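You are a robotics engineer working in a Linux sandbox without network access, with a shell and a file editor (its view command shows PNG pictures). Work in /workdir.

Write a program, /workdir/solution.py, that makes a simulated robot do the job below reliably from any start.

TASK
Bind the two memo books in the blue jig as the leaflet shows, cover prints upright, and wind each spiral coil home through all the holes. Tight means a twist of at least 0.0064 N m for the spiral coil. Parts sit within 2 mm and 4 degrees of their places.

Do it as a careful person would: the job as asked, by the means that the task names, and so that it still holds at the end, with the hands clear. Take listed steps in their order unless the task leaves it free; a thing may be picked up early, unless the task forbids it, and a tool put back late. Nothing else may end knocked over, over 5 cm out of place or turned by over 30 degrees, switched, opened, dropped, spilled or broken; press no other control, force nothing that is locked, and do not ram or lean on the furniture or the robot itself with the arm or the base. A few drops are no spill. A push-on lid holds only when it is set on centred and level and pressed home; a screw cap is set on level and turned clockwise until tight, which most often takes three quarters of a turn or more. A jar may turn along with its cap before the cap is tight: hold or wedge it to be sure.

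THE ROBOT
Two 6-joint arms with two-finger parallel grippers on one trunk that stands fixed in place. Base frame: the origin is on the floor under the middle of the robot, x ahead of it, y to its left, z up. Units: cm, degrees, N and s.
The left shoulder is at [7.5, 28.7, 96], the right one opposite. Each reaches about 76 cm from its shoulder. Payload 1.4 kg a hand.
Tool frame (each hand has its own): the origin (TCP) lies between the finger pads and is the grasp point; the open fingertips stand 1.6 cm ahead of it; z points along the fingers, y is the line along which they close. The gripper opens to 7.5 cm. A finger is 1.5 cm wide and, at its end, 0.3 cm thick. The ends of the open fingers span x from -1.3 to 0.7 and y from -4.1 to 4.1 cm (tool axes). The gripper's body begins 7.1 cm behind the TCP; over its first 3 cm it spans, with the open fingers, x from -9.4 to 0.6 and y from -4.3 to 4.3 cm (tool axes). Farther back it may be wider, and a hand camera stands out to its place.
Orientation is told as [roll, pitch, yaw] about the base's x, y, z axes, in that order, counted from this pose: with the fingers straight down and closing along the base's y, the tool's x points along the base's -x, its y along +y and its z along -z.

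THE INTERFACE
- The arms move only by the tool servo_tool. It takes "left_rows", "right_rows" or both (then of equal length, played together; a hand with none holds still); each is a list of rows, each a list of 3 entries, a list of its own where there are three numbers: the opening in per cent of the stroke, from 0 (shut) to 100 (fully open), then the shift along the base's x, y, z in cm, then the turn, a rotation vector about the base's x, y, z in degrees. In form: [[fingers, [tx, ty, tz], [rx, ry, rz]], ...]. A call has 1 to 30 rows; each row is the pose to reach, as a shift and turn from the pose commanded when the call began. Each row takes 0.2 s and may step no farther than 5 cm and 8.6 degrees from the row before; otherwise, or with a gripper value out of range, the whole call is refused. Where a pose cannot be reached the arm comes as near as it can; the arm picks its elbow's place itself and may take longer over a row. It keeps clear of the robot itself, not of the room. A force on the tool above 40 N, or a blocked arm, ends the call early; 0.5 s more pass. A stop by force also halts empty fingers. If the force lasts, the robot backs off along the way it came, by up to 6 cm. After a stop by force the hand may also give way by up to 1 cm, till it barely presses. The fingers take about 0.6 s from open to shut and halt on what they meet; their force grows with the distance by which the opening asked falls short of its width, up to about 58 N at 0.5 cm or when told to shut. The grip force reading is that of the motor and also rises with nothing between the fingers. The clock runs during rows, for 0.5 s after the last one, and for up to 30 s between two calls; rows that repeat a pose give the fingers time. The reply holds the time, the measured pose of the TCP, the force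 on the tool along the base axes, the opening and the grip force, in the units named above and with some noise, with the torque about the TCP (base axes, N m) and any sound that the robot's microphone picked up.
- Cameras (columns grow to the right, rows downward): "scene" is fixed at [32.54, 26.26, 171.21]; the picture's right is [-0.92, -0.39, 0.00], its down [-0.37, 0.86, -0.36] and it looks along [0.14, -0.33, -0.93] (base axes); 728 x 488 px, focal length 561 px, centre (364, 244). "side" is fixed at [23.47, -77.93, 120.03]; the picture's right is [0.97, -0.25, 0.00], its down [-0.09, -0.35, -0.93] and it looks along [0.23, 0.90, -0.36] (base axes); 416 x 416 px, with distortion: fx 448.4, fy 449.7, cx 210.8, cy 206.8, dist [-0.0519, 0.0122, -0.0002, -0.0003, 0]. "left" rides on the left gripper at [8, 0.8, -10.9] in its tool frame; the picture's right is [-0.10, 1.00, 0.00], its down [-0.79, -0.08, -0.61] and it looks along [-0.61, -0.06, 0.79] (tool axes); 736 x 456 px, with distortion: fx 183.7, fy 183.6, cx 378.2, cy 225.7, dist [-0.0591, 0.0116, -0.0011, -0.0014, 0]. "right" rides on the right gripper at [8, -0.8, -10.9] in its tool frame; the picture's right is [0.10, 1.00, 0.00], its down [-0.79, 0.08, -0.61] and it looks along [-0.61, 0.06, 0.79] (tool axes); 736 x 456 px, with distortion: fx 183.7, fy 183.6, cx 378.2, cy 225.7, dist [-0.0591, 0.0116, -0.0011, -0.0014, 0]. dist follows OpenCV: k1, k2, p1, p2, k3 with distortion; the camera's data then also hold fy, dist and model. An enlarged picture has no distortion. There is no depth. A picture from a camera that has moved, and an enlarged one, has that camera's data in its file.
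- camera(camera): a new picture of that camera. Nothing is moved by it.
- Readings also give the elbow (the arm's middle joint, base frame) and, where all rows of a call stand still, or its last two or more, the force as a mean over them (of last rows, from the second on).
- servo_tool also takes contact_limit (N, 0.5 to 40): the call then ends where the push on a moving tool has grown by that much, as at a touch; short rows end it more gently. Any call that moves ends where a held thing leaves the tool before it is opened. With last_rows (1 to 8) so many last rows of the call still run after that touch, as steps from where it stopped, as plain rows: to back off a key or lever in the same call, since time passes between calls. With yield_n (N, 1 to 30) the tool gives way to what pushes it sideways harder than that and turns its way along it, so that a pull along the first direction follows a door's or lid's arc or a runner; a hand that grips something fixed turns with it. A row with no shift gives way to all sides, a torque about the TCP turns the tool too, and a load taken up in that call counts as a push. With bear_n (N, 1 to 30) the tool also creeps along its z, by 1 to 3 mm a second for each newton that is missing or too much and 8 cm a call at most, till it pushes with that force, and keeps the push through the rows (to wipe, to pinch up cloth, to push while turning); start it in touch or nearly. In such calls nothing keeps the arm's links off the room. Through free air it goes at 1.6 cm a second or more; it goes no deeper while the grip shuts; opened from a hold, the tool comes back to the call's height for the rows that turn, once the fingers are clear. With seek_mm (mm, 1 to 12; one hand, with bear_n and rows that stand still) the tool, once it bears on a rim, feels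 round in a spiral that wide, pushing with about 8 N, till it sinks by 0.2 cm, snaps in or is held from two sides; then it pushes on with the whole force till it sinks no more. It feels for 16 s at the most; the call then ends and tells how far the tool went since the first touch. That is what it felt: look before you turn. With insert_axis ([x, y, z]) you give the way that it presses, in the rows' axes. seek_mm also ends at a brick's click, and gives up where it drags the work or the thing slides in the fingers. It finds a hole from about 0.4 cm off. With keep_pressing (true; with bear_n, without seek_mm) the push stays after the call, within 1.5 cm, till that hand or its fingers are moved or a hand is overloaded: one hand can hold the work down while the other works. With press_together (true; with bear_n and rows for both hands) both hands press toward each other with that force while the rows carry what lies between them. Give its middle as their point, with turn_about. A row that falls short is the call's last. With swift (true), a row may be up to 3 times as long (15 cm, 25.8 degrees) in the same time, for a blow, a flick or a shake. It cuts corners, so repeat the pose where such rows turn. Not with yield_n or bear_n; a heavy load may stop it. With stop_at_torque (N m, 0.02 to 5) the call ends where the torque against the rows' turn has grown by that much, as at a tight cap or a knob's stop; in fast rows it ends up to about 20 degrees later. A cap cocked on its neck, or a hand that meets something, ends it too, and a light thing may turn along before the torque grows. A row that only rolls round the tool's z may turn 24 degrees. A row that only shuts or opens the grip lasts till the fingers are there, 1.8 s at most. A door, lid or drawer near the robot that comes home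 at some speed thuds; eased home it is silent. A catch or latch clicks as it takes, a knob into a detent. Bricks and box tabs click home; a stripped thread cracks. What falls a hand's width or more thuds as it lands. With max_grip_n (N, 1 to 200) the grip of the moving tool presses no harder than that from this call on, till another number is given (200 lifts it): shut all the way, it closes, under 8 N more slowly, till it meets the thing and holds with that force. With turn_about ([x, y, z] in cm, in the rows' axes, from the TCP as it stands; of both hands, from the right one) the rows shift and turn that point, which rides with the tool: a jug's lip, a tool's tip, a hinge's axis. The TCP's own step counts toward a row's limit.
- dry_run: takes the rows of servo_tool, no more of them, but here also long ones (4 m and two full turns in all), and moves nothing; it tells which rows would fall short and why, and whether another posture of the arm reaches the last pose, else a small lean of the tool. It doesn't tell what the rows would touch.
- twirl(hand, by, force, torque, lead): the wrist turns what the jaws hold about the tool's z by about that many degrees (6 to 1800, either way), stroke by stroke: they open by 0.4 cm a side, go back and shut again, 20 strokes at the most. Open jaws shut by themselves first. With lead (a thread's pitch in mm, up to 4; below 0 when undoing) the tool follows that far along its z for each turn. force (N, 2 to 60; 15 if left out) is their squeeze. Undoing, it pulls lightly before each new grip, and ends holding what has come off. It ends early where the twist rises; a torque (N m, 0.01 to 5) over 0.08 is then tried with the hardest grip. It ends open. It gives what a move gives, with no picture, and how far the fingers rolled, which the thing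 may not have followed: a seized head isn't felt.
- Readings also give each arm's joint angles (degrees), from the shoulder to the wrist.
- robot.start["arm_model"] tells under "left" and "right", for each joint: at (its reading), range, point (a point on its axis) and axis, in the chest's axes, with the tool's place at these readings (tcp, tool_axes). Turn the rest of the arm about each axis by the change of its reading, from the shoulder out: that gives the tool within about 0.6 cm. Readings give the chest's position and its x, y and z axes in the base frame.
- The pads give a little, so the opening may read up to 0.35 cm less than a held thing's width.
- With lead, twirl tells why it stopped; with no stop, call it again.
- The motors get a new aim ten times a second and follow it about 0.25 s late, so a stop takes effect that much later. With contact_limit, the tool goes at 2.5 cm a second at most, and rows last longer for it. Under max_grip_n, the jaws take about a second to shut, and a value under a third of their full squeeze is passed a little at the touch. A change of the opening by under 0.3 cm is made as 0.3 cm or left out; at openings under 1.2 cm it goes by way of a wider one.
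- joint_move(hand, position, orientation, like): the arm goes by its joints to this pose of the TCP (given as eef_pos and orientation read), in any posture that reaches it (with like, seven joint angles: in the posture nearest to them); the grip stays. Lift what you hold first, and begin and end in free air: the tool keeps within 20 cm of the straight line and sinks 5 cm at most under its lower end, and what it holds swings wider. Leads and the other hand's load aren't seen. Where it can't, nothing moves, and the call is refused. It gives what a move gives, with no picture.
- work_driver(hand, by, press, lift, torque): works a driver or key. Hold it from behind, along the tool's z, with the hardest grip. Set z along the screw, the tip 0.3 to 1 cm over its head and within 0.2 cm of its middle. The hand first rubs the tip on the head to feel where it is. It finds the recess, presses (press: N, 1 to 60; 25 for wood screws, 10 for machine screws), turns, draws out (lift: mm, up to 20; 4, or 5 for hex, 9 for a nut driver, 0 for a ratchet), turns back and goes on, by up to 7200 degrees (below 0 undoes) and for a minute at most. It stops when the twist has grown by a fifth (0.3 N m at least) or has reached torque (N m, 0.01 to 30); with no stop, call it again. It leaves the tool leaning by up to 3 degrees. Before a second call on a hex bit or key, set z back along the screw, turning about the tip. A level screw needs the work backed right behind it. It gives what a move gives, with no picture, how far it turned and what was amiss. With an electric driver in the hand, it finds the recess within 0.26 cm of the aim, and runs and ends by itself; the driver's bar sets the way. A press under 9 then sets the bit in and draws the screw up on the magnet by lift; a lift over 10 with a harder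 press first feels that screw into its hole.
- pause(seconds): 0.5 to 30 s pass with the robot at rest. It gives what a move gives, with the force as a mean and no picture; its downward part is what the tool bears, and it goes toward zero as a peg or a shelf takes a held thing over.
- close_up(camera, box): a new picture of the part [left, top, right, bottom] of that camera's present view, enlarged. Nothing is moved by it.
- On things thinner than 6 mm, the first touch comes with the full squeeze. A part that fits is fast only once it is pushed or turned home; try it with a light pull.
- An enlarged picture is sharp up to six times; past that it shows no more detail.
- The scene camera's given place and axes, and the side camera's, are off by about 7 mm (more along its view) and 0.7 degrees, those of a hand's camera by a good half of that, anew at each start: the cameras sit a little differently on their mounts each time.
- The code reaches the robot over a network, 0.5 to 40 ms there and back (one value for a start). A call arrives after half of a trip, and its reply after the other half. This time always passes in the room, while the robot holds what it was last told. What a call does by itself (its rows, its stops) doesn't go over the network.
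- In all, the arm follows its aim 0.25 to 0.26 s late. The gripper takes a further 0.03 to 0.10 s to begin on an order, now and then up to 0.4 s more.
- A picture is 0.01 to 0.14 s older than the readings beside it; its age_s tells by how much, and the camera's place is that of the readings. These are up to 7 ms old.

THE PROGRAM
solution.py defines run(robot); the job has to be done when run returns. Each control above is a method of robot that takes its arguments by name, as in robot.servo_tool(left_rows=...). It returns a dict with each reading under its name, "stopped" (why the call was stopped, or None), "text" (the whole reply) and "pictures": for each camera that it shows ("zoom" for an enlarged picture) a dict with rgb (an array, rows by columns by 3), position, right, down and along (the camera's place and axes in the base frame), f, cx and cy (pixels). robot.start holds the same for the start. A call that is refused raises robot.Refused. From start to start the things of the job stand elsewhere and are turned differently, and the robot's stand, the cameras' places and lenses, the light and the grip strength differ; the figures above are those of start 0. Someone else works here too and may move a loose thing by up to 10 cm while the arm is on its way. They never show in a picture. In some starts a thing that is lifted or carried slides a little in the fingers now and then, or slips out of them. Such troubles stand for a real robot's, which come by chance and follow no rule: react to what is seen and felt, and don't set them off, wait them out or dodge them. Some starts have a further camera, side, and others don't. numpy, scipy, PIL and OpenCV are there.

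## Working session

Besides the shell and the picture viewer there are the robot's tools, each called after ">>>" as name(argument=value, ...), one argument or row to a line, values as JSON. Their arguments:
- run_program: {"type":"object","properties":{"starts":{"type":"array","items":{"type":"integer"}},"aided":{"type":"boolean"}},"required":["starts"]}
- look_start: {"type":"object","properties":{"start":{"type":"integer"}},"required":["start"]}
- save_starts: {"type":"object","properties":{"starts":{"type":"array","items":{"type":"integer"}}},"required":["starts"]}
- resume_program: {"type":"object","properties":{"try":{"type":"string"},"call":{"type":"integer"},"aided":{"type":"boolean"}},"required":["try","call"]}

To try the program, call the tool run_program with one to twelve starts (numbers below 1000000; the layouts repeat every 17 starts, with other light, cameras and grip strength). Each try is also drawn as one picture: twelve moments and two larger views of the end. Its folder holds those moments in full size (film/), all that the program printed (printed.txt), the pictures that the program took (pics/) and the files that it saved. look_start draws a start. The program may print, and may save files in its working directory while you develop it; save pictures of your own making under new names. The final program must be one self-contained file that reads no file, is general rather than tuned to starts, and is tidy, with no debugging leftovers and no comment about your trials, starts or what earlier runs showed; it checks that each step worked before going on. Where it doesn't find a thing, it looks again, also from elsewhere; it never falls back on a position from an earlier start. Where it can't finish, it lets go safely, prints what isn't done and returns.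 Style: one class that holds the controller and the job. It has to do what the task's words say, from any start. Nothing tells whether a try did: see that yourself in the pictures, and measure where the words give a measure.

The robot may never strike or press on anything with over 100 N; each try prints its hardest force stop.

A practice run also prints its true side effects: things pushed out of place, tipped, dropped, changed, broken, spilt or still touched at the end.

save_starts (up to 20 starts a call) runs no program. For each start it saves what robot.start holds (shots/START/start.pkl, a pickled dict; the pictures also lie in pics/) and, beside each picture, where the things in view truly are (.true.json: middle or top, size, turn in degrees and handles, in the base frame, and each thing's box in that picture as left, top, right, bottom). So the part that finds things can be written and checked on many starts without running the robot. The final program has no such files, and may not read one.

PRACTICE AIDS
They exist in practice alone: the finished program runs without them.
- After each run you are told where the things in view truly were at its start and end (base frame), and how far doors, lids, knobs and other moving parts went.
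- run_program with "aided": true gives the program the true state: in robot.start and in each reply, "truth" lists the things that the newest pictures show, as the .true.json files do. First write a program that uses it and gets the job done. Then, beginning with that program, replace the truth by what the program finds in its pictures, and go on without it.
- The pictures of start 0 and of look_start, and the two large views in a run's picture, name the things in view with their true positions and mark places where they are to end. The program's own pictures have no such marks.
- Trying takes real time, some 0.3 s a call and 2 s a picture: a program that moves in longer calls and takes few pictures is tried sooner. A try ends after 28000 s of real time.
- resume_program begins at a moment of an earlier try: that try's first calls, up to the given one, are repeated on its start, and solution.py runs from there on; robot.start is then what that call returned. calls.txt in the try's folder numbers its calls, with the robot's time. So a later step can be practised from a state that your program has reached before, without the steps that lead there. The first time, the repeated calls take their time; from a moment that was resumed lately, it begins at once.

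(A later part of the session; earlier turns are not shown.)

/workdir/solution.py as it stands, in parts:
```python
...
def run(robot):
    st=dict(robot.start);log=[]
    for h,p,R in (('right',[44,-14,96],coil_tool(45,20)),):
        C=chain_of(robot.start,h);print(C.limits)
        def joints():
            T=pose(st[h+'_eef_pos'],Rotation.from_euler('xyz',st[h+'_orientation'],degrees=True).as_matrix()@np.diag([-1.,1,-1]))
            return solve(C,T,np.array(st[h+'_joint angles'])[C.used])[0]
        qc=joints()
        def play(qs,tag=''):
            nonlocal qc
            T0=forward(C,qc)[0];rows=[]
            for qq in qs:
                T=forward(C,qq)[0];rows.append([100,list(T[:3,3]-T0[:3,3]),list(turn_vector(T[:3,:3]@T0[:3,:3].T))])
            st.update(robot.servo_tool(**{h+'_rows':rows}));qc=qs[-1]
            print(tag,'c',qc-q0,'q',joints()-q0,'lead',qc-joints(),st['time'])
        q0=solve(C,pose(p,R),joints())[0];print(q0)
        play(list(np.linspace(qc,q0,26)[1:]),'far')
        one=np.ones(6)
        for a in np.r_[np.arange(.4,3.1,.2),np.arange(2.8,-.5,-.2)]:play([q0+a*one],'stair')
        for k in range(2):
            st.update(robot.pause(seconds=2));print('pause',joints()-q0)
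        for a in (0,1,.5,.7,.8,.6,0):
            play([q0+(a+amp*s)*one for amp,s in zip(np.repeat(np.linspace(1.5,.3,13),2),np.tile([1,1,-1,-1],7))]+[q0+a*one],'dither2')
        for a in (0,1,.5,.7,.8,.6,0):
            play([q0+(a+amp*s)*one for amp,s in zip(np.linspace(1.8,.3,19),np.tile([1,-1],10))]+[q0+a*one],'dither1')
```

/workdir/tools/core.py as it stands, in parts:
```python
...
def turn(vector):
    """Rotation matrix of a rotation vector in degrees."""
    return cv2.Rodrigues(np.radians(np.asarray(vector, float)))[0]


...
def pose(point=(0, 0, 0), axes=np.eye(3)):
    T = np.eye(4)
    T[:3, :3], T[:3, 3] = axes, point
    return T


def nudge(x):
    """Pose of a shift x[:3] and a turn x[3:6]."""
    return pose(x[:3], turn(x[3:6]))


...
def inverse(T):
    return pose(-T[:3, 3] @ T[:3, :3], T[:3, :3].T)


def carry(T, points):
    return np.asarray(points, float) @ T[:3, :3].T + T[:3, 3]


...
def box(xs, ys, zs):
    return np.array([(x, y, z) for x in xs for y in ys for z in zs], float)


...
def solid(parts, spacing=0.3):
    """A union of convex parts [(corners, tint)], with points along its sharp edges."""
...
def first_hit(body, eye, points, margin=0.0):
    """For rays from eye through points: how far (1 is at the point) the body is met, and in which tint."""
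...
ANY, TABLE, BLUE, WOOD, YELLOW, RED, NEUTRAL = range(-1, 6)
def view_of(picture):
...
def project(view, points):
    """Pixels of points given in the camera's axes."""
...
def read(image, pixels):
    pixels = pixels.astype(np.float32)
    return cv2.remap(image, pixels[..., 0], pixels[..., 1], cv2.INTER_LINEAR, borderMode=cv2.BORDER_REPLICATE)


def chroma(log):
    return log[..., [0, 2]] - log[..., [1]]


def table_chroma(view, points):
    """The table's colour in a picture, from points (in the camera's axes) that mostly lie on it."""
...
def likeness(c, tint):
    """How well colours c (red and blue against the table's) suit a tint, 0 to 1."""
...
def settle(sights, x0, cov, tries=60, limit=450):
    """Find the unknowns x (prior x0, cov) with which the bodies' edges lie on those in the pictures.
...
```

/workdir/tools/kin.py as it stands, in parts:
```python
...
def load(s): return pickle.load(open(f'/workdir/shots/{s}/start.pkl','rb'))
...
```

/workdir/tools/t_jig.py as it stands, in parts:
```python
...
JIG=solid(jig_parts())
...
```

```bash
cd /workdir; head -22 runs/009_start2/printed.txt; python3 - <<'E'
s=open('solution.py').read()
s=s.replace("print(tag,'c',qc-q0,'q',joints()-q0,'lead',qc-joints(),st['time'])","print(tag,'c',(qc-q0)[0].round(2),'q',joints()-q0,'raw',np.array(st[h+'_joint angles'])[C.used]-q0,st[h+'_eef_pos'],st[h+'_orientation'])")
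s=s.replace("for a in np.r_[np.arange(.4,3.1,.2),np.arange(2.8,-.5,-.2)]:play([q0+a*one],'stair')","for a in np.r_[[0]*5,np.arange(1.5,2.6,.1)]:play([q0+a*one],'stair')")
s=s.replace("for k in range(2):\n            st.update(robot.pause(seconds=2));print('pause',joints()-q0)","for k in range(4):\n            st.update(robot.pause(seconds=.5));print('pause',joints()-q0,st[h+'_joint angles'],st[h+'_eef_pos'],st[h+'_orientation'])\n        for k in range(2):\n            p=robot.camera(camera=h)['pictures'][h];print({k:str(list(v)) for k,v in p.items() if k in('position','along')})")
s=s.replace("one=np.ones(6)","one=np.ones(6);alt=np.array([1,1,1,-1,-1,1.])").replace("(a+amp*s)*one","a*one+amp*s*alt*[.35,1.2,.9,.85,.75,.7]").replace("np.linspace(1.5,.3,13)","np.linspace(1.4,.6,13)").replace("np.linspace(1.8,.3,19)","np.linspace(1.6,.6,19)")
open('solution.py','w').write(s)
E
```

```text
[[-148.  -88.    2.  -88.    2. -118.]
 [ 173.  118.  175.   88.  178.  118.]]
[20.99 12.19 98.39 38.37 86.47  3.98]
far c [0. 0. 0. 0. 0. 0.] q [ 0.43  1.23 -0.89  1.27  0.92  1.  ] lead [-0.43 -1.23  0.89 -1.27 -0.92 -1.  ] 5.6
stair c [0.4 0.4 0.4 0.4 0.4 0.4] q [ 0.58  1.24 -0.52  0.91  0.85  0.7 ] lead [-0.18 -0.84  0.92 -0.51 -0.45 -0.3 ] 6.3
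stair c [0.6 0.6 0.6 0.6 0.6 0.6] q [ 0.68  1.26 -0.08  0.96  0.91  0.72] lead [-0.08 -0.66  0.68 -0.36 -0.31 -0.12] 7.0
stair c [0.8 0.8 0.8 0.8 0.8 0.8] q [0.74 1.25 0.14 0.84 0.88 0.68] lead [ 0.06 -0.45  0.66 -0.04 -0.08  0.12] 7.8
stair c [1. 1. 1. 1. 1. 1.] q [0.76 1.27 0.19 0.88 0.88 0.7 ] lead [ 0.24 -0.27  0.81  0.12  0.12  0.3 ] 8.5
stair c [1.2 1.2 1.2 1.2 1.2 1.2] q [0.77 1.29 0.58 0.96 0.85 0.74] lead [ 0.43 -0.09  0.62  0.24  0.35  0.46] 9.3
stair c [1.4 1.4 1.4 1.4 1.4 1.4] q [1.27 1.24 0.76 0.92 1.03 1.1 ] lead [0.13 0.16 0.64 0.48 0.37 0.3 ] 10.0
stair c [1.6 1.6 1.6 1.6 1.6 1.6] q [1.3  1.28 0.93 0.9  1.12 1.31] lead [0.3  0.32 0.67 0.7  0.48 0.29] 10.7
stair c [1.8 1.8 1.8 1.8 1.8 1.8] q [1.44 1.25 1.16 0.97 1.1  1.54] lead [0.36 0.55 0.64 0.83 0.7  0.26] 11.5
stair c [2. 2. 2. 2. 2. 2.] q [1.72 1.3  1.16 1.35 1.49 1.81] lead [0.28 0.7  0.84 0.65 0.51 0.19] 12.2
stair c [2.2 2.2 2.2 2.2 2.2 2.2] q [1.96 1.35 1.39 1.47 1.57 1.86] lead [0.24 0.85 0.81 0.73 0.63 0.34] 12.9
stair c [2.4 2.4 2.4 2.4 2.4 2.4] q [2.19 1.5  1.83 1.59 1.8  2.1 ] lead [0.21 0.9  0.57 0.81 0.6  0.3 ] 13.7
stair c [2.6 2.6 2.6 2.6 2.6 2.6] q [2.45 1.81 1.99 1.72 2.04 2.37] lead [0.15 0.79 0.61 0.88 0.56 0.23] 14.4
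stair c [2.8 2.8 2.8 2.8 2.8 2.8] q [2.72 1.75 2.28 1.81 2.32 2.62] lead [0.08 1.05 0.52 0.99 0.48 0.18] 15.2
stair c [3. 3. 3. 3. 3. 3.] q [2.74 1.82 2.49 1.94 2.43 2.75] lead [0.26 1.18 0.51 1.06 0.57 0.25] 15.9
stair c [2.8 2.8 2.8 2.8 2.8 2.8] q [2.76 2.34 2.33 2.69 2.46 2.74] lead [0.04 0.46 0.47 0.11 0.34 0.06] 16.7
stair c [2.6 2.6 2.6 2.6 2.6 2.6] q [2.77 2.25 2.44 2.57 2.48 2.74] lead [-0.17  0.35  0.16  0.03  0.12 -0.14] 17.5
stair c [2.4 2.4 2.4 2.4 2.4 2.4] q [2.55 2.3  2.45 2.5  2.37 2.72] lead [-0.15  0.1  -0.05 -0.1   0.03 -0.32] 18.2
stair c [2.2 2.2 2.2 2.2 2.2 2.2] q [2.46 2.32 2.41 2.53 2.33 2.64] lead [-0.26 -0.12 -0.21 -0.33 -0.13 -0.44] 19.0
```

>>> run_program(
  starts=[2],
)

```text
start 2: the program ran to its end; ended at 95 s after 37 calls; force stops 0; side effects: none; picture: runs/010_start2/film.png
truly, at the start (base frame, cm): back board middle [35.5, 33.0, 78.4], turned -87.0 degrees; squared block middle [31.9, 32.8, 78.4], turned -87.0 degrees; ruled block middle [28.3, 32.6, 78.4], turned -87.0 degrees; front cover middle [24.7, 32.4, 78.4], turned -87.0 degrees; back board middle [35.5, -7.5, 78.4], turned -71.0 degrees; squared block middle [32.1, -8.6, 78.4], turned -71.0 degrees; ruled block middle [28.7, -9.8, 78.4], turned -71.0 degrees; front cover middle [25.3, -11.0, 78.4], turned -71.0 degrees; spiral coil middle [26.1, 16.6, 80.1], turned -83.0 degrees; spiral coil middle [27.0, 8.7, 80.1], turned -83.0 degrees; sheet rack middle [30.1, 32.7, 75.3], turned -87.0 degrees; sheet rack middle [30.4, -9.2, 75.3], turned -71.0 degrees; peg board middle [26.6, 12.7, 76.1], turned -83.0 degrees; leaflet middle [67.2, 5.8, 87.3], turned -89.0 degrees
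truly, at the end (base frame, cm): back board middle [35.5, 33.0, 78.4], turned -87.0 degrees; squared block middle [31.9, 32.8, 78.4], turned -87.0 degrees; ruled block middle [28.3, 32.6, 78.4], turned -87.0 degrees; front cover middle [24.7, 32.4, 78.4], turned -87.0 degrees; back board middle [35.5, -7.5, 78.4], turned -71.0 degrees; squared block middle [32.1, -8.6, 78.4], turned -71.0 degrees; ruled block middle [28.7, -9.8, 78.4], turned -71.0 degrees; front cover middle [25.3, -11.0, 78.4], turned -71.0 degrees; spiral coil middle [26.1, 16.6, 80.1], turned -83.0 degrees; spiral coil middle [27.0, 8.7, 80.1], turned -83.0 degrees; sheet rack middle [30.1, 32.7, 75.3], turned -87.0 degrees; sheet rack middle [30.4, -9.2, 75.3], turned -71.0 degrees; peg board middle [26.6, 12.7, 76.1], turned -83.0 degrees; leaflet middle [67.2, 5.8, 87.3], turned -89.0 degrees
41.92, -13.53, 93.59] [4.6, -25.2, 16.3]
pause [2.27 1.61 1.89 2.03 1.91 2.3 ] [23.3, 13.8, 0.0, 100.3, 40.4, 88.4, 6.3] [41.91, -13.53, 93.57] [4.6, -25.2, 16.3]
pause [2.28 1.65 1.83 2.14 1.9  2.31] [23.3, 13.8, 0.0, 100.3, 40.4, 88.4, 6.3] [41.89, -13.53, 93.56] [4.6, -25.1, 16.3]
pause [2.28 1.64 1.86 2.11 1.86 2.21] [23.3, 13.8, 0.0, 100.3, 40.4, 88.4, 6.3] [41.88, -13.53, 93.55] [4.6, -25.1, 16.4]
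{'position': '[np.float64(31.03), np.float64(-18.58), np.float64(100.0)]', 'along': '[np.float64(0.8137), np.float64(0.3677), np.float64(-0.4503)]'}
{'position': '[np.float64(31.03), np.float64(-18.58), np.float64(100.0)]', 'along': '[np.float64(0.8137), np.float64(0.3677), np.float64(-0.4503)]'}
dither2 c 0.0 q [ 0.14  0.22  0.1   0.03  0.08 -0.01] raw [ 0.11  0.11  0.21 -0.07  0.13  0.02] [43.92, -13.95, 95.79] [5.8, -30.4, 16.5]
dither2 c 1.0 q [1.01 1.02 0.88 1.23 1.13 1.14] raw [1.01 1.01 0.91 1.23 1.03 1.12] [42.97, -13.89, 94.62] [5.1, -27.6, 16.2]
dither2 c 0.5 q [0.47 0.95 0.46 0.7  0.45 0.62] raw [0.51 0.91 0.61 0.53 0.43 0.62] [43.44, -13.95, 94.98] [5.6, -28.6, 16.2]
dither2 c 0.7 q [0.7  1.01 0.9  0.61 0.69 0.75] raw [0.71 1.01 0.91 0.63 0.63 0.82] [43.24, -13.91, 94.7] [5.4, -28.2, 16.3]
dither2 c 0.8 q [0.89 0.95 0.88 0.61 0.89 0.74] raw [0.91 0.91 1.01 0.53 0.93 0.82] [43.22, -13.84, 94.75] [5.2, -28.3, 16.5]
dither2 c 0.6 q [0.63 0.81 0.68 0.83 0.71 0.77] raw [0.61 0.71 0.81 0.73 0.63 0.72] [43.28, -13.96, 94.93] [5.4, -28.4, 16.2]
dither2 c 0.0 q [ 0.1  -0.09  0.2  -0.16  0.08 -0.05] raw [ 0.11 -0.09  0.31 -0.27  0.13  0.02] [43.96, -13.97, 95.97] [5.8, -30.8, 16.5]
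dither1 c 0.0 q [ 0.12 -0.07  0.3   0.01  0.13  0.06] raw [ 0.11 -0.09  0.31  0.03  0.13  0.12] [43.85, -14.0, 95.87] [5.8, -30.5, 16.4]
dither1 c 1.0 q [1.12 0.84 0.71 1.04 0.93 1.22] raw [1.11 0.81 0.81 0.93 0.93 1.22] [43.06, -13.7, 94.86] [5.4, -28.1, 16.2]
dither1 c 0.5 q [0.52 0.86 0.68 0.5  0.74 0.57] raw [0.51 0.81 0.71 0.43 0.73 0.62] [43.44, -14.0, 94.94] [5.3, -28.7, 16.3]
dither1 c 0.7 q [0.77 0.74 1.25 0.54 0.77 0.72] raw [0.81 0.81 1.21 0.53 0.83 0.72] [43.11, -13.94, 94.69] [5.3, -28.2, 16.4]
dither1 c 0.8 q [0.78 0.85 0.88 0.89 0.86 0.92] raw [0.71 0.81 0.91 0.93 0.83 0.82] [43.14, -13.93, 94.78] [5.3, -28.1, 16.2]
dither1 c 0.6 q [0.69 0.87 0.75 0.81 0.79 0.74] raw [0.71 0.81 0.81 0.83 0.73 0.72] [43.25, -13.95, 94.85] [5.3, -28.3, 16.3]
dither1 c 0.0 q [0.22 0.63 0.18 0.2  0.22 0.35] raw [0.21 0.61 0.21 0.23 0.23 0.42] [43.8, -13.95, 95.43] [5.8, -29.7, 16.2]
```

```bash
cd /workdir; cat runs/010_start2/printed.txt | head -40
```

```text
[[-148.  -88.    2.  -88.    2. -118.]
 [ 173.  118.  175.   88.  178.  118.]]
[20.99 12.19 98.39 38.37 86.47  3.98]
far c 0.0 q [ 0.43  1.23 -0.89  1.27  0.92  1.  ] raw [ 0.41  1.21 -0.89  1.33  0.83  1.02] [43.86, -13.93, 95.48] [5.4, -29.1, 15.7]
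stair c 0.0 q [ 0.38  1.28 -1.    1.05  0.72  0.59] raw [ 0.41  1.21 -0.89  0.93  0.73  0.62] [43.99, -13.89, 95.54] [5.4, -29.4, 16.1]
stair c 0.0 q [ 0.38  1.29 -0.98  1.02  0.72  0.59] raw [ 0.41  1.21 -0.89  0.93  0.73  0.62] [43.99, -13.89, 95.53] [5.4, -29.4, 16.1]
stair c 0.0 q [ 0.37  1.26 -0.94  1.02  0.72  0.58] raw [ 0.41  1.21 -0.89  0.93  0.73  0.62] [43.98, -13.9, 95.53] [5.4, -29.4, 16.1]
stair c 0.0 q [ 0.37  1.26 -0.94  1.02  0.72  0.58] raw [ 0.41  1.21 -0.89  0.93  0.73  0.62] [43.98, -13.9, 95.53] [5.4, -29.4, 16.1]
stair c 0.0 q [ 0.37  1.26 -0.94  1.02  0.72  0.58] raw [ 0.41  1.21 -0.79  0.93  0.73  0.62] [43.98, -13.9, 95.53] [5.4, -29.4, 16.1]
stair c 1.5 q [1.21 1.24 0.79 0.99 0.84 0.96] raw [1.21 1.21 0.81 1.03 0.93 1.02] [43.01, -13.65, 94.56] [5.3, -27.7, 16.6]
stair c 1.6 q [1.34 1.24 1.05 1.01 1.02 1.36] raw [1.31 1.21 1.01 1.03 0.93 1.32] [42.86, -13.63, 94.41] [5.3, -27.4, 16.3]
stair c 1.7 q [1.34 1.29 1.1  1.1  1.   1.36] raw [1.31 1.21 1.21 1.03 0.93 1.42] [42.8, -13.65, 94.33] [5.3, -27.2, 16.3]
stair c 1.8 q [1.75 1.27 1.14 1.1  1.44 1.64] raw [1.71 1.21 1.21 1.03 1.43 1.62] [42.71, -13.49, 94.32] [5.0, -27.2, 16.4]
stair c 1.9 q [1.73 1.26 1.19 1.27 1.41 1.63] raw [1.71 1.21 1.21 1.33 1.43 1.62] [42.63, -13.53, 94.28] [5.0, -27.0, 16.4]
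stair c 2.0 q [1.78 1.21 1.49 1.31 1.45 1.78] raw [1.81 1.21 1.51 1.33 1.43 1.82] [42.47, -13.56, 94.14] [5.0, -26.7, 16.3]
stair c 2.1 q [1.95 1.34 1.41 1.37 1.53 1.76] raw [2.01 1.21 1.51 1.33 1.63 1.82] [42.44, -13.47, 94.09] [4.9, -26.6, 16.5]
stair c 2.2 q [2.23 1.4  1.42 1.72 1.91 2.03] raw [2.21 1.31 1.51 1.63 1.83 2.02] [42.26, -13.43, 94.0] [4.6, -26.2, 16.5]
stair c 2.3 q [2.21 1.38 1.63 1.72 1.88 2.02] raw [2.21 1.31 1.71 1.73 1.93 2.02] [42.17, -13.48, 93.89] [4.6, -26.0, 16.5]
stair c 2.4 q [2.25 1.58 1.74 2.   1.88 2.18] raw [2.21 1.61 1.81 1.93 1.93 2.22] [41.99, -13.51, 93.67] [4.6, -25.4, 16.4]
stair c 2.5 q [2.27 1.65 1.71 2.15 1.91 2.29] raw [2.31 1.61 1.81 2.03 1.93 2.32] [41.94, -13.52, 93.62] [4.6, -25.2, 16.3]
pause [2.26 1.62 1.83 2.07 1.91 2.29] [23.3, 13.8, 0.0, 100.3, 40.4, 88.4, 6.3] [41.92, -13.53, 93.59] [4.6, -25.2, 16.3]
pause [2.27 1.61 1.89 2.03 1.91 2.3 ] [23.3, 13.8, 0.0, 100.3, 40.4, 88.4, 6.3] [41.91, -13.53, 93.57] [4.6, -25.2, 16.3]
pause [2.28 1.65 1.83 2.14 1.9  2.31] [23.3, 13.8, 0.0, 100.3, 40.4, 88.4, 6.3] [41.89, -13.53, 93.56] [4.6, -25.1, 16.3]
pause [2.28 1.64 1.86 2.11 1.86 2.21] [23.3, 13.8, 0.0, 100.3, 40.4, 88.4, 6.3] [41.88, -13.53, 93.55] [4.6, -25.1, 16.4]
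{'position': '[np.float64(31.03), np.float64(-18.58), np.float64(100.0)]', 'along': '[np.float64(0.8137), np.float64(0.3677), np.float64(-0.4503)]'}
{'position': '[np.float64(31.03), np.float64(-18.58), np.float64(100.0)]', 'along': '[np.float64(0.8137), np.float64(0.3677), np.float64(-0.4503)]'}
dither2 c 0.0 q [ 0.14  0.22  0.1   0.03  0.08 -0.01] raw [ 0.11  0.11  0.21 -0.07  0.13  0.02] [43.92, -13.95, 95.79] [5.8, -30.4, 16.5]
dither2 c 1.0 q [1.01 1.02 0.88 1.23 1.13 1.14] raw [1.01 1.01 0.91 1.23 1.03 1.12] [42.97, -13.89, 94.62] [5.1, -27.6, 16.2]
dither2 c 0.5 q [0.47 0.95 0.46 0.7  0.45 0.62] raw [0.51 0.91 0.61 0.53 0.43 0.62] [43.44, -13.95, 94.98] [5.6, -28.6, 16.2]
dither2 c 0.7 q [0.7  1.01 0.9  0.61 0.69 0.75] raw [0.71 1.01 0.91 0.63 0.63 0.82] [43.24, -13.91, 94.7] [5.4, -28.2, 16.3]
dither2 c 0.8 q [0.89 0.95 0.88 0.61 0.89 0.74] raw [0.91 0.91 1.01 0.53 0.93 0.82] [43.22, -13.84, 94.75] [5.2, -28.3, 16.5]
dither2 c 0.6 q [0.63 0.81 0.68 0.83 0.71 0.77] raw [0.61 0.71 0.81 0.73 0.63 0.72] [43.28, -13.96, 94.93] [5.4, -28.4, 16.2]
dither2 c 0.0 q [ 0.1  -0.09  0.2  -0.16  0.08 -0.05] raw [ 0.11 -0.09  0.31 -0.27  0.13  0.02] [43.96, -13.97, 95.97] [5.8, -30.8, 16.5]
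dither1 c 0.0 q [ 0.12 -0.07  0.3   0.01  0.13  0.06] raw [ 0.11 -0.09  0.31  0.03  0.13  0.12] [43.85, -14.0, 95.87] [5.8, -30.5, 16.4]
dither1 c 1.0 q [1.12 0.84 0.71 1.04 0.93 1.22] raw [1.11 0.81 0.81 0.93 0.93 1.22] [43.06, -13.7, 94.86] [5.4, -28.1, 16.2]
dither1 c 0.5 q [0.52 0.86 0.68 0.5  0.74 0.57] raw [0.51 0.81 0.71 0.43 0.73 0.62] [43.44, -14.0, 94.94] [5.3, -28.7, 16.3]
dither1 c 0.7 q [0.77 0.74 1.25 0.54 0.77 0.72] raw [0.81 0.81 1.21 0.53 0.83 0.72] [43.11, -13.94, 94.69] [5.3, -28.2, 16.4]
dither1 c 0.8 q [0.78 0.85 0.88 0.89 0.86 0.92] raw [0.71 0.81 0.91 0.93 0.83 0.82] [43.14, -13.93, 94.78] [5.3, -28.1, 16.2]
dither1 c 0.6 q [0.69 0.87 0.75 0.81 0.79 0.74] raw [0.71 0.81 0.81 0.83 0.73 0.72] [43.25, -13.95, 94.85] [5.3, -28.3, 16.3]
dither1 c 0.0 q [0.22 0.63 0.18 0.2  0.22 0.35] raw [0.21 0.61 0.21 0.23 0.23 0.42] [43.8, -13.95, 95.43] [5.8, -29.7, 16.2]
```

```bash
cd /workdir/tools; cat >> core.py <<'E'


THICK = (0.2, 0.4, 0.4, 0.2)          # back board, squared block, ruled block, cover


def sheet_tint(side, layer):
    return (NEUTRAL, YELLOW, NEUTRAL, RED if side == "left" else NEUTRAL)[layer]


def sheet_part(side, layer, T=np.eye(4)):
    """A sheet: x toward its back, y toward its holes, z up from the middle of its lower edge."""
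    t = THICK[layer] / 2
    return carry(T, box((-t, t), (-6.35, 6.35), (0, 7.6))), sheet_tint(side, layer)


def slot(layer):
    return pose((5.4 - 3.6 * layer, 0, 0.6))


def rack_parts(side, taken):
    return [(box((-6.9, 6.9), (-5, 5), (0.02, 2.6)), WOOD)] + [sheet_part(side, k, slot(k)) for k in range(taken, 4)]


def post(radius, low, high):
    angles = np.arange(8) * np.pi / 4
    return np.array([(radius * np.cos(a), radius * np.sin(a), z) for a in angles for z in (low, high)])


def board_parts():
    return [(box((-2.5, 2.5), (-7, 7), (0.02, 1.2)), WOOD)]


def finger_parts(opening, rows=3):
    cuts = [(1.6, (-0.78, 0.49), 0.3), (-1.42, (-2.83, 0.73), 0.63), (-3.5, (-4.24, 0.86), 1.42), (-7.1, (-6.7, 1), 3.0)]
    return [([(x, s * (opening / 2 + y), z) for z, xs, w in cuts[k:k + 2] for x in xs for y in (0, w)], NEUTRAL)
            for s in (-1, 1) for k in range(rows)]


def hand_parts(opening):
    return finger_parts(opening) + [(box((-9.4, 0.8), (-4.5, 4.5), (-10, -6.9)), NEUTRAL),
                                    (box((-8.5, -0.5), (-4, 4), (-26, -10)), NEUTRAL)]


def seek(view, camera, body, level, xs, ys, yaws, covers=(), count=3):
    """The places on the table (x, y, yaw) where a picture's colours suit a body best, with their scores."""
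    colour = chroma(cv2.GaussianBlur(view.log, (0, 0), 1)) - view.table
    tints = sorted({TABLE, *body.tints})
    maps = np.dstack([likeness(colour, tint) for tint in tints]).astype(np.float32)
    if covers:
        rows, columns = np.mgrid[:view.size[1], :view.size[0]]
        for other, at in covers:
            for corners in other:
                hull = cv2.convexHull(project(view, carry(at, corners[0])).clip(-3000, 3000).astype(np.int32))
                cv2.fillConvexPoly(maps, hull, [0.3] * len(tints))
    random = np.random.default_rng(0)
    low, high = body.corners.min(0), body.corners.max(0)
    probes = random.uniform(low - [1.5, 1.5, 0], high + [1.5, 1.5, 0], (260, 3))
    grid = np.stack(np.meshgrid(np.arange(*xs, 0.8), np.arange(*ys, 0.8), level), -1).reshape(-1, 3)
    cells = np.unique(grid // 12, axis=0, return_inverse=True)[1].ravel()
    C, found = inverse(camera), []
    for yaw in yaws:
        R = turn(Z * yaw)
        for cell in range(cells.max() + 1):
            spots = grid[cells == cell]
            tint = first_hit(body, (camera[:3, 3] - spots.mean(0)) @ R, probes)[1].clip(TABLE)
            weight = np.array([0.3 if t == NEUTRAL else 1 for t in tint]) / np.sqrt(np.bincount(tint)[tint] + 10)
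            pixels = project(view, carry(C, spots)[:, None] + probes @ R.T @ C[:3, :3].T).astype(np.float32)
            seen = cv2.remap(maps, pixels[..., 0], pixels[..., 1], cv2.INTER_NEAREST, borderValue=[0.25] * 4)
            score = seen[:, np.arange(len(tint)), np.searchsorted(tints, tint)] @ weight / weight.sum()
            found.append((score.max(), *spots[score.argmax(), :2], yaw))
    best = []
    for row in sorted(found, reverse=True):
        if len(best) < count and all(np.hypot(row[1] - b[1], row[2] - b[2]) > 2.5 or abs(row[3] - b[3]) > 15 for b in best):
            best.append(row)
    return best
E
cat > t_seek.py <<'E'
from t_jig import *
from kin import load
import json
def truth(k):
    T=[]
    for f in glob.glob(f'/workdir/shots/{k}/pics/*.true.json'):
        T+=[t for t in json.load(open(f))['things'] if not any(t['centre']==u['centre'] and t['name']==u['name'] for u in T)]
    R=sorted([t for t in T if t['name']=='sheet rack'],key=lambda t:-t['centre'][1]);P=[t for t in T if t['name']=='peg board']
    return [np.r_[t['centre'][:2],t['yaw']+90] for t in R+P]
if __name__=='__main__':
  B={'jig':JIG,'left':solid(rack_parts('left',0)),'right':solid(rack_parts('right',0)),'pegs':solid(board_parts())}
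  Js=[]
  for k in range(17):
    st=load(k);tr=truth(k);out=[]
    for cam in sys.argv[1:]:
        v=view_of(st['pictures'][cam]);g=np.array([(x,y,74) for x in np.arange(34,60,.7) for y in np.arange(-20,30,.7)])
        v.table=table_chroma(v,carry(inverse(v.place),g));t=time.time()
        j=seek(v,v.place,JIG,74,(35,72),(-15,28),[-4,0,4])[0];J=np.array(j[1:3]);s=f'{k} {cam} J {np.array(j)}'
        C=inverse(v.place);W=pose((*J,74),turn(Z*j[3]));x,G,sh=settle([(v,JIG,lambda x:C@W@nudge(x),lambda x:[])],np.zeros(6),np.diag([1.5,1.5,.3,.6,.6,3])**2)
        J=(W@nudge(x))[:2,3];s+=f' -> {J} {sh:.2f}';out.append(J)
        for n,ys,T in(('left',(5,40),tr[0]),('right',(-42,0),tr[1]),('pegs',(-25,25),tr[2])):
            r=seek(v,v.place,B[n],74,(J[0]-30,J[0]-4),J[1]+np.array(ys),np.arange(-54,55,9))
            s+=f' | {n} {r[0][0]:.2f}/{r[1][0]:.2f} {np.array(r[0][1:])-T}'
        print(s,round(time.time()-t,1))
    Js.append(np.mean(out,0))
  pickle.dump(Js,open('Js.pkl','wb'))
E
python3 t_seek.py scene side
```

```text
0 scene J [ 0.9 60.6 -1.4  0. ] -> [60.85 -1.3 ] 0.73 | left 0.65/0.50 [-1.15 -1.    2.  ] | right 0.73/0.60 [-0.95 -0.7  -1.  ] | pegs 0.63/0.56 [-0.75 -0.9   5.  ] 1.1
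0 side J [ 0.9 63.   1.   0. ] -> [62.5   0.34] 0.52 | left 0.68/0.60 [0.5  1.44 2.  ] | right 0.74/0.62 [ 0.7   0.94 -1.  ] | pegs 0.57/0.56 [0.9  0.74 5.  ] 1.2
1 scene J [ 0.79 52.6   1.8   0.  ] -> [52.43  3.07] 0.54 | left 0.48/0.43 [ 0.13 -1.53 -3.  ] | right 0.62/0.54 [ 0.43 -1.53  3.  ] | pegs 0.62/0.56 [ 0.43 -1.83 -4.  ] 1.1
1 side J [ 0.82 53.4   5.8   0.  ] -> [53.04  5.19] 0.56 | left 0.52/0.45 [ 1.54  2.99 -3.  ] | right 0.63/0.58 [1.04 0.59 3.  ] | pegs 0.58/0.49 [ 1.04  1.89 -4.  ] 1.3
2 scene J [ 0.63 47.    8.2   0.  ] -> [46.97  8.17] 0.47 | left 0.57/0.49 [-0.33 -1.13 -3.  ] | right 0.57/0.48 [ 0.17 -1.43 -1.  ] | pegs 0.60/0.52 [-0.03 -0.73  2.  ] 1.0
2 side J [ 0.86 46.2   9.8   0.  ] -> [46.35  9.58] 0.48 | left 0.34/0.34 [  1.45   1.08 -30.  ] | right 0.60/0.50 [-0.45 -0.82 -1.  ] | pegs 0.61/0.60 [-0.65 -0.92  2.  ] 1.2
3 scene J [ 0.83 51.8  11.4   0.  ] -> [51.65 11.43] 0.58 | left 0.54/0.49 [-0.05  2.03 -5.  ] | right 0.64/0.53 [-0.15  1.53  0.  ] | pegs 0.65/0.57 [-0.45  1.33  2.  ] 1.1
3 side J [ 0.73 52.6   9.    0.  ] -> [52.09  9.79] 0.29 | left 0.44/0.42 [  1.19   1.99 -14.  ] | right 0.57/0.52 [ 0.29 -0.11  0.  ] | pegs 0.60/0.57 [-12.01 -13.11  29.  ] 1.2
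4 scene J [ 0.86 61.4   9.    0.  ] -> [61.44  8.8 ] 0.72 | left 0.55/0.44 [-0.86 -0.3  -3.  ] | right 0.61/0.49 [-0.96 -0.6  -1.  ] | pegs 0.61/0.53 [-0.56 -0.8  -1.  ] 1.1
4 side J [ 0.71 62.2   9.8   0.  ] -> [62.2   9.76] 0.43 | left 0.55/0.49 [ 0.7  -1.74 -3.  ] | right 0.62/0.56 [-0.2   0.36  8.  ] | pegs 0.65/0.55 [ 0.2   0.16 -1.  ] 1.2
5 scene J [ 0.59 52.6   0.2   0.  ] -> [52.48  0.13] 0.41 | left 0.54/0.47 [ 0.78  0.53 -4.  ] | right 0.47/0.44 [ 0.68  0.83 -8.  ] | pegs 0.58/0.51 [0.28 0.73 3.  ] 1.1
5 side J [ 0.86 52.6  -0.6   0.  ] -> [52.29 -0.95] 0.55 | left 0.59/0.52 [ 0.59 -2.15 -4.  ] | right 0.62/0.53 [ 0.49 -0.25  1.  ] | pegs 0.47/0.46 [ 0.09  1.25 -6.  ] 1.2
6 scene J [ 0.83 55.8   5.    0.  ] -> [55.87  5.29] 0.51 | left 0.62/0.47 [-1.23  0.79  0.  ] | right 0.57/0.52 [-0.63  1.39  1.  ] | pegs 0.63/0.54 [-1.13  0.79  2.  ] 1.1
6 side J [ 0.7 59.   7.4  0. ] -> [58.74  6.89] 0.25 | left 0.68/0.67 [1.64 3.19 0.  ] | right 0.59/0.57 [ 0.64 -0.21  1.  ] | pegs 0.45/0.44 [ -9.46   6.39 -52.  ] 1.2
7 scene J [ 0.68 47.8  10.6   4.  ] -> [48.43 10.64] 0.49 | left 0.59/0.50 [1.53 1.14 2.  ] | right 0.48/0.44 [ 0.83 21.94 81.  ] | pegs 0.60/0.55 [1.43 1.94 1.  ] 1.1
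7 side J [ 0.86 47.8   8.2   0.  ] -> [47.93  8.94] 0.42 | left 0.36/0.36 [ 1.03 -1.36  2.  ] | right 0.64/0.56 [ 1.13 -0.56  0.  ] | pegs 0.64/0.62 [ 0.93 -1.36  1.  ] 1.2
8 scene J [ 0.89 55.8   8.2   0.  ] -> [55.88  8.38] 0.57 | left 0.57/0.52 [-1.72 -2.92 -4.  ] | right 0.62/0.52 [-1.22 -0.92 -1.  ] | pegs 0.59/0.55 [-0.62 -1.82  6.  ] 1.1
8 side J [ 0.83 58.2   9.8   0.  ] -> [57.78  9.54] 0.39 | left 0.64/0.54 [ 0.18 -0.16  5.  ] | right 0.64/0.54 [0.68 0.24 8.  ] | pegs 0.51/0.50 [ 0.48  1.74 -3.  ] 1.2
9 scene J [ 0.87 55.8   5.    0.  ] -> [56.17  4.79] 0.62 | left 0.53/0.49 [-0.03  0.09  7.  ] | right 0.61/0.53 [-0.43  1.39  5.  ] | pegs 0.62/0.52 [-0.23 -0.01  0.  ] 1.1
9 side J [ 0.89 57.4   5.8   0.  ] -> [56.82  5.21] 0.62 | left 0.61/0.50 [ 0.62  2.11 -2.  ] | right 0.64/0.59 [0.22 1.81 5.  ] | pegs 0.55/0.48 [0.42 1.21 0.  ] 1.2
10 scene J [ 0.88 51.    8.2   0.  ] -> [51.13  8.53] 0.66 | left 0.51/0.45 [-0.97 -1.77 -2.  ] | right 0.67/0.58 [-0.67 -1.37 -3.  ] | pegs 0.65/0.58 [-0.87 -1.57 -1.  ] 1.1
10 side J [ 0.72 51.8   9.    0.  ] -> [51.72  8.96] 0.35 | left 0.43/0.39 [-0.38 -1.34 -2.  ] | right 0.60/0.57 [-0.88 -0.94  6.  ] | pegs 0.45/0.42 [  6.92 -27.54 -64.  ] 1.3
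11 scene J [ 0.89 53.4   5.    0.  ] -> [53.83  5.1 ] 0.71 | left 0.49/0.44 [1.33 0.4  2.  ] | right 0.65/0.55 [2.23 0.8  0.  ] | pegs 0.66/0.62 [1.73 0.6  1.  ] 1.2
11 side J [ 0.57 50.2   3.4   0.  ] -> [50.76  4.07] 0.23 | left 0.66/0.63 [-2.54  0.17 11.  ] | right 0.58/0.52 [-1.64 -0.23  9.  ] | pegs 0.56/0.53 [-1.34 -0.43  1.  ] 1.3
12 scene J [ 0.85 46.2  -2.2   0.  ] -> [45.99 -1.63] 0.54 | left 0.51/0.43 [-1.31 -1.43 -3.  ] | right 0.58/0.46 [-0.81 -0.93  1.  ] | pegs 0.48/0.47 [ -1.61   8.27 -41.  ] 1.1
12 side J [ 0.75 47.8  -0.6  -4.  ] -> [48.04 -0.24] 0.37 | left 0.45/0.44 [ 0.74 -0.04  6.  ] | right 0.62/0.57 [ 0.44 -1.14  1.  ] | pegs 0.44/0.42 [ -1.16   4.06 -50.  ] 1.2
13 scene J [ 0.84 51.8  13.8   0.  ] -> [51.53 13.73] 0.67 | left 0.68/0.62 [-0.77 -0.77  5.  ] | right 0.69/0.55 [-0.47 -0.67 -2.  ] | pegs 0.63/0.57 [-0.87 -0.57 -3.  ] 1.2
13 side J [ 0.72 51.8  12.2  -4.  ] -> [52.05 15.01] 0.24 | left 0.43/0.39 [-0.25 -1.09 -4.  ] | right 0.54/0.49 [0.05 0.61 7.  ] | pegs 0.56/0.54 [-16.35 -16.09  15.  ] 1.3
14 scene J [ 0.57 51.    5.    0.  ] -> [50.87  4.9 ] 0.32 | left 0.52/0.49 [-1.63 -2.4   2.  ] | right 0.41/0.40 [-1.23  0.7   3.  ] | pegs 0.46/0.45 [-1.73 -0.    0.  ] 1.1
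14 side J [ 0.81 51.    2.6   0.  ] -> [51.2   4.27] 0.42 | left 0.41/0.39 [-0.5  -3.03 -7.  ] | right 0.55/0.47 [-0.9  -0.73  3.  ] | pegs 0.54/0.53 [-21.4   -7.83  18.  ] 1.3
15 scene J [ 0.88 61.4  -0.6   0.  ] -> [61.56 -0.35] 0.72 | left 0.60/0.50 [-0.44  0.35  2.  ] | right 0.61/0.51 [-0.04 -0.05  0.  ] | pegs 0.62/0.56 [-0.04  0.05 -3.  ] 1.1
15 side J [ 0.84 60.6  -2.2   0.  ] -> [60.76 -1.73] 0.63 | left 0.68/0.60 [-1.24 -1.03  2.  ] | right 0.70/0.61 [-0.84 -0.63  0.  ] | pegs 0.65/0.57 [-0.84 -0.53 -3.  ] 1.2
16 scene J [ 0.84 52.6   9.    0.  ] -> [52.43  9.49] 0.55 | left 0.48/0.43 [ 1.23 -0.01 -3.  ] | right 0.62/0.53 [0.03 0.09 4.  ] | pegs 0.62/0.58 [0.53 0.19 2.  ] 1.1
16 side J [ 0.83 51.8   7.4   0.  ] -> [51.95  7.77] 0.36 | left 0.54/0.52 [ -0.85  -0.93 -12.  ] | right 0.54/0.51 [-0.45 -2.43  4.  ] | pegs 0.44/0.43 [ 14.45 -32.73 -70.  ] 1.2
```

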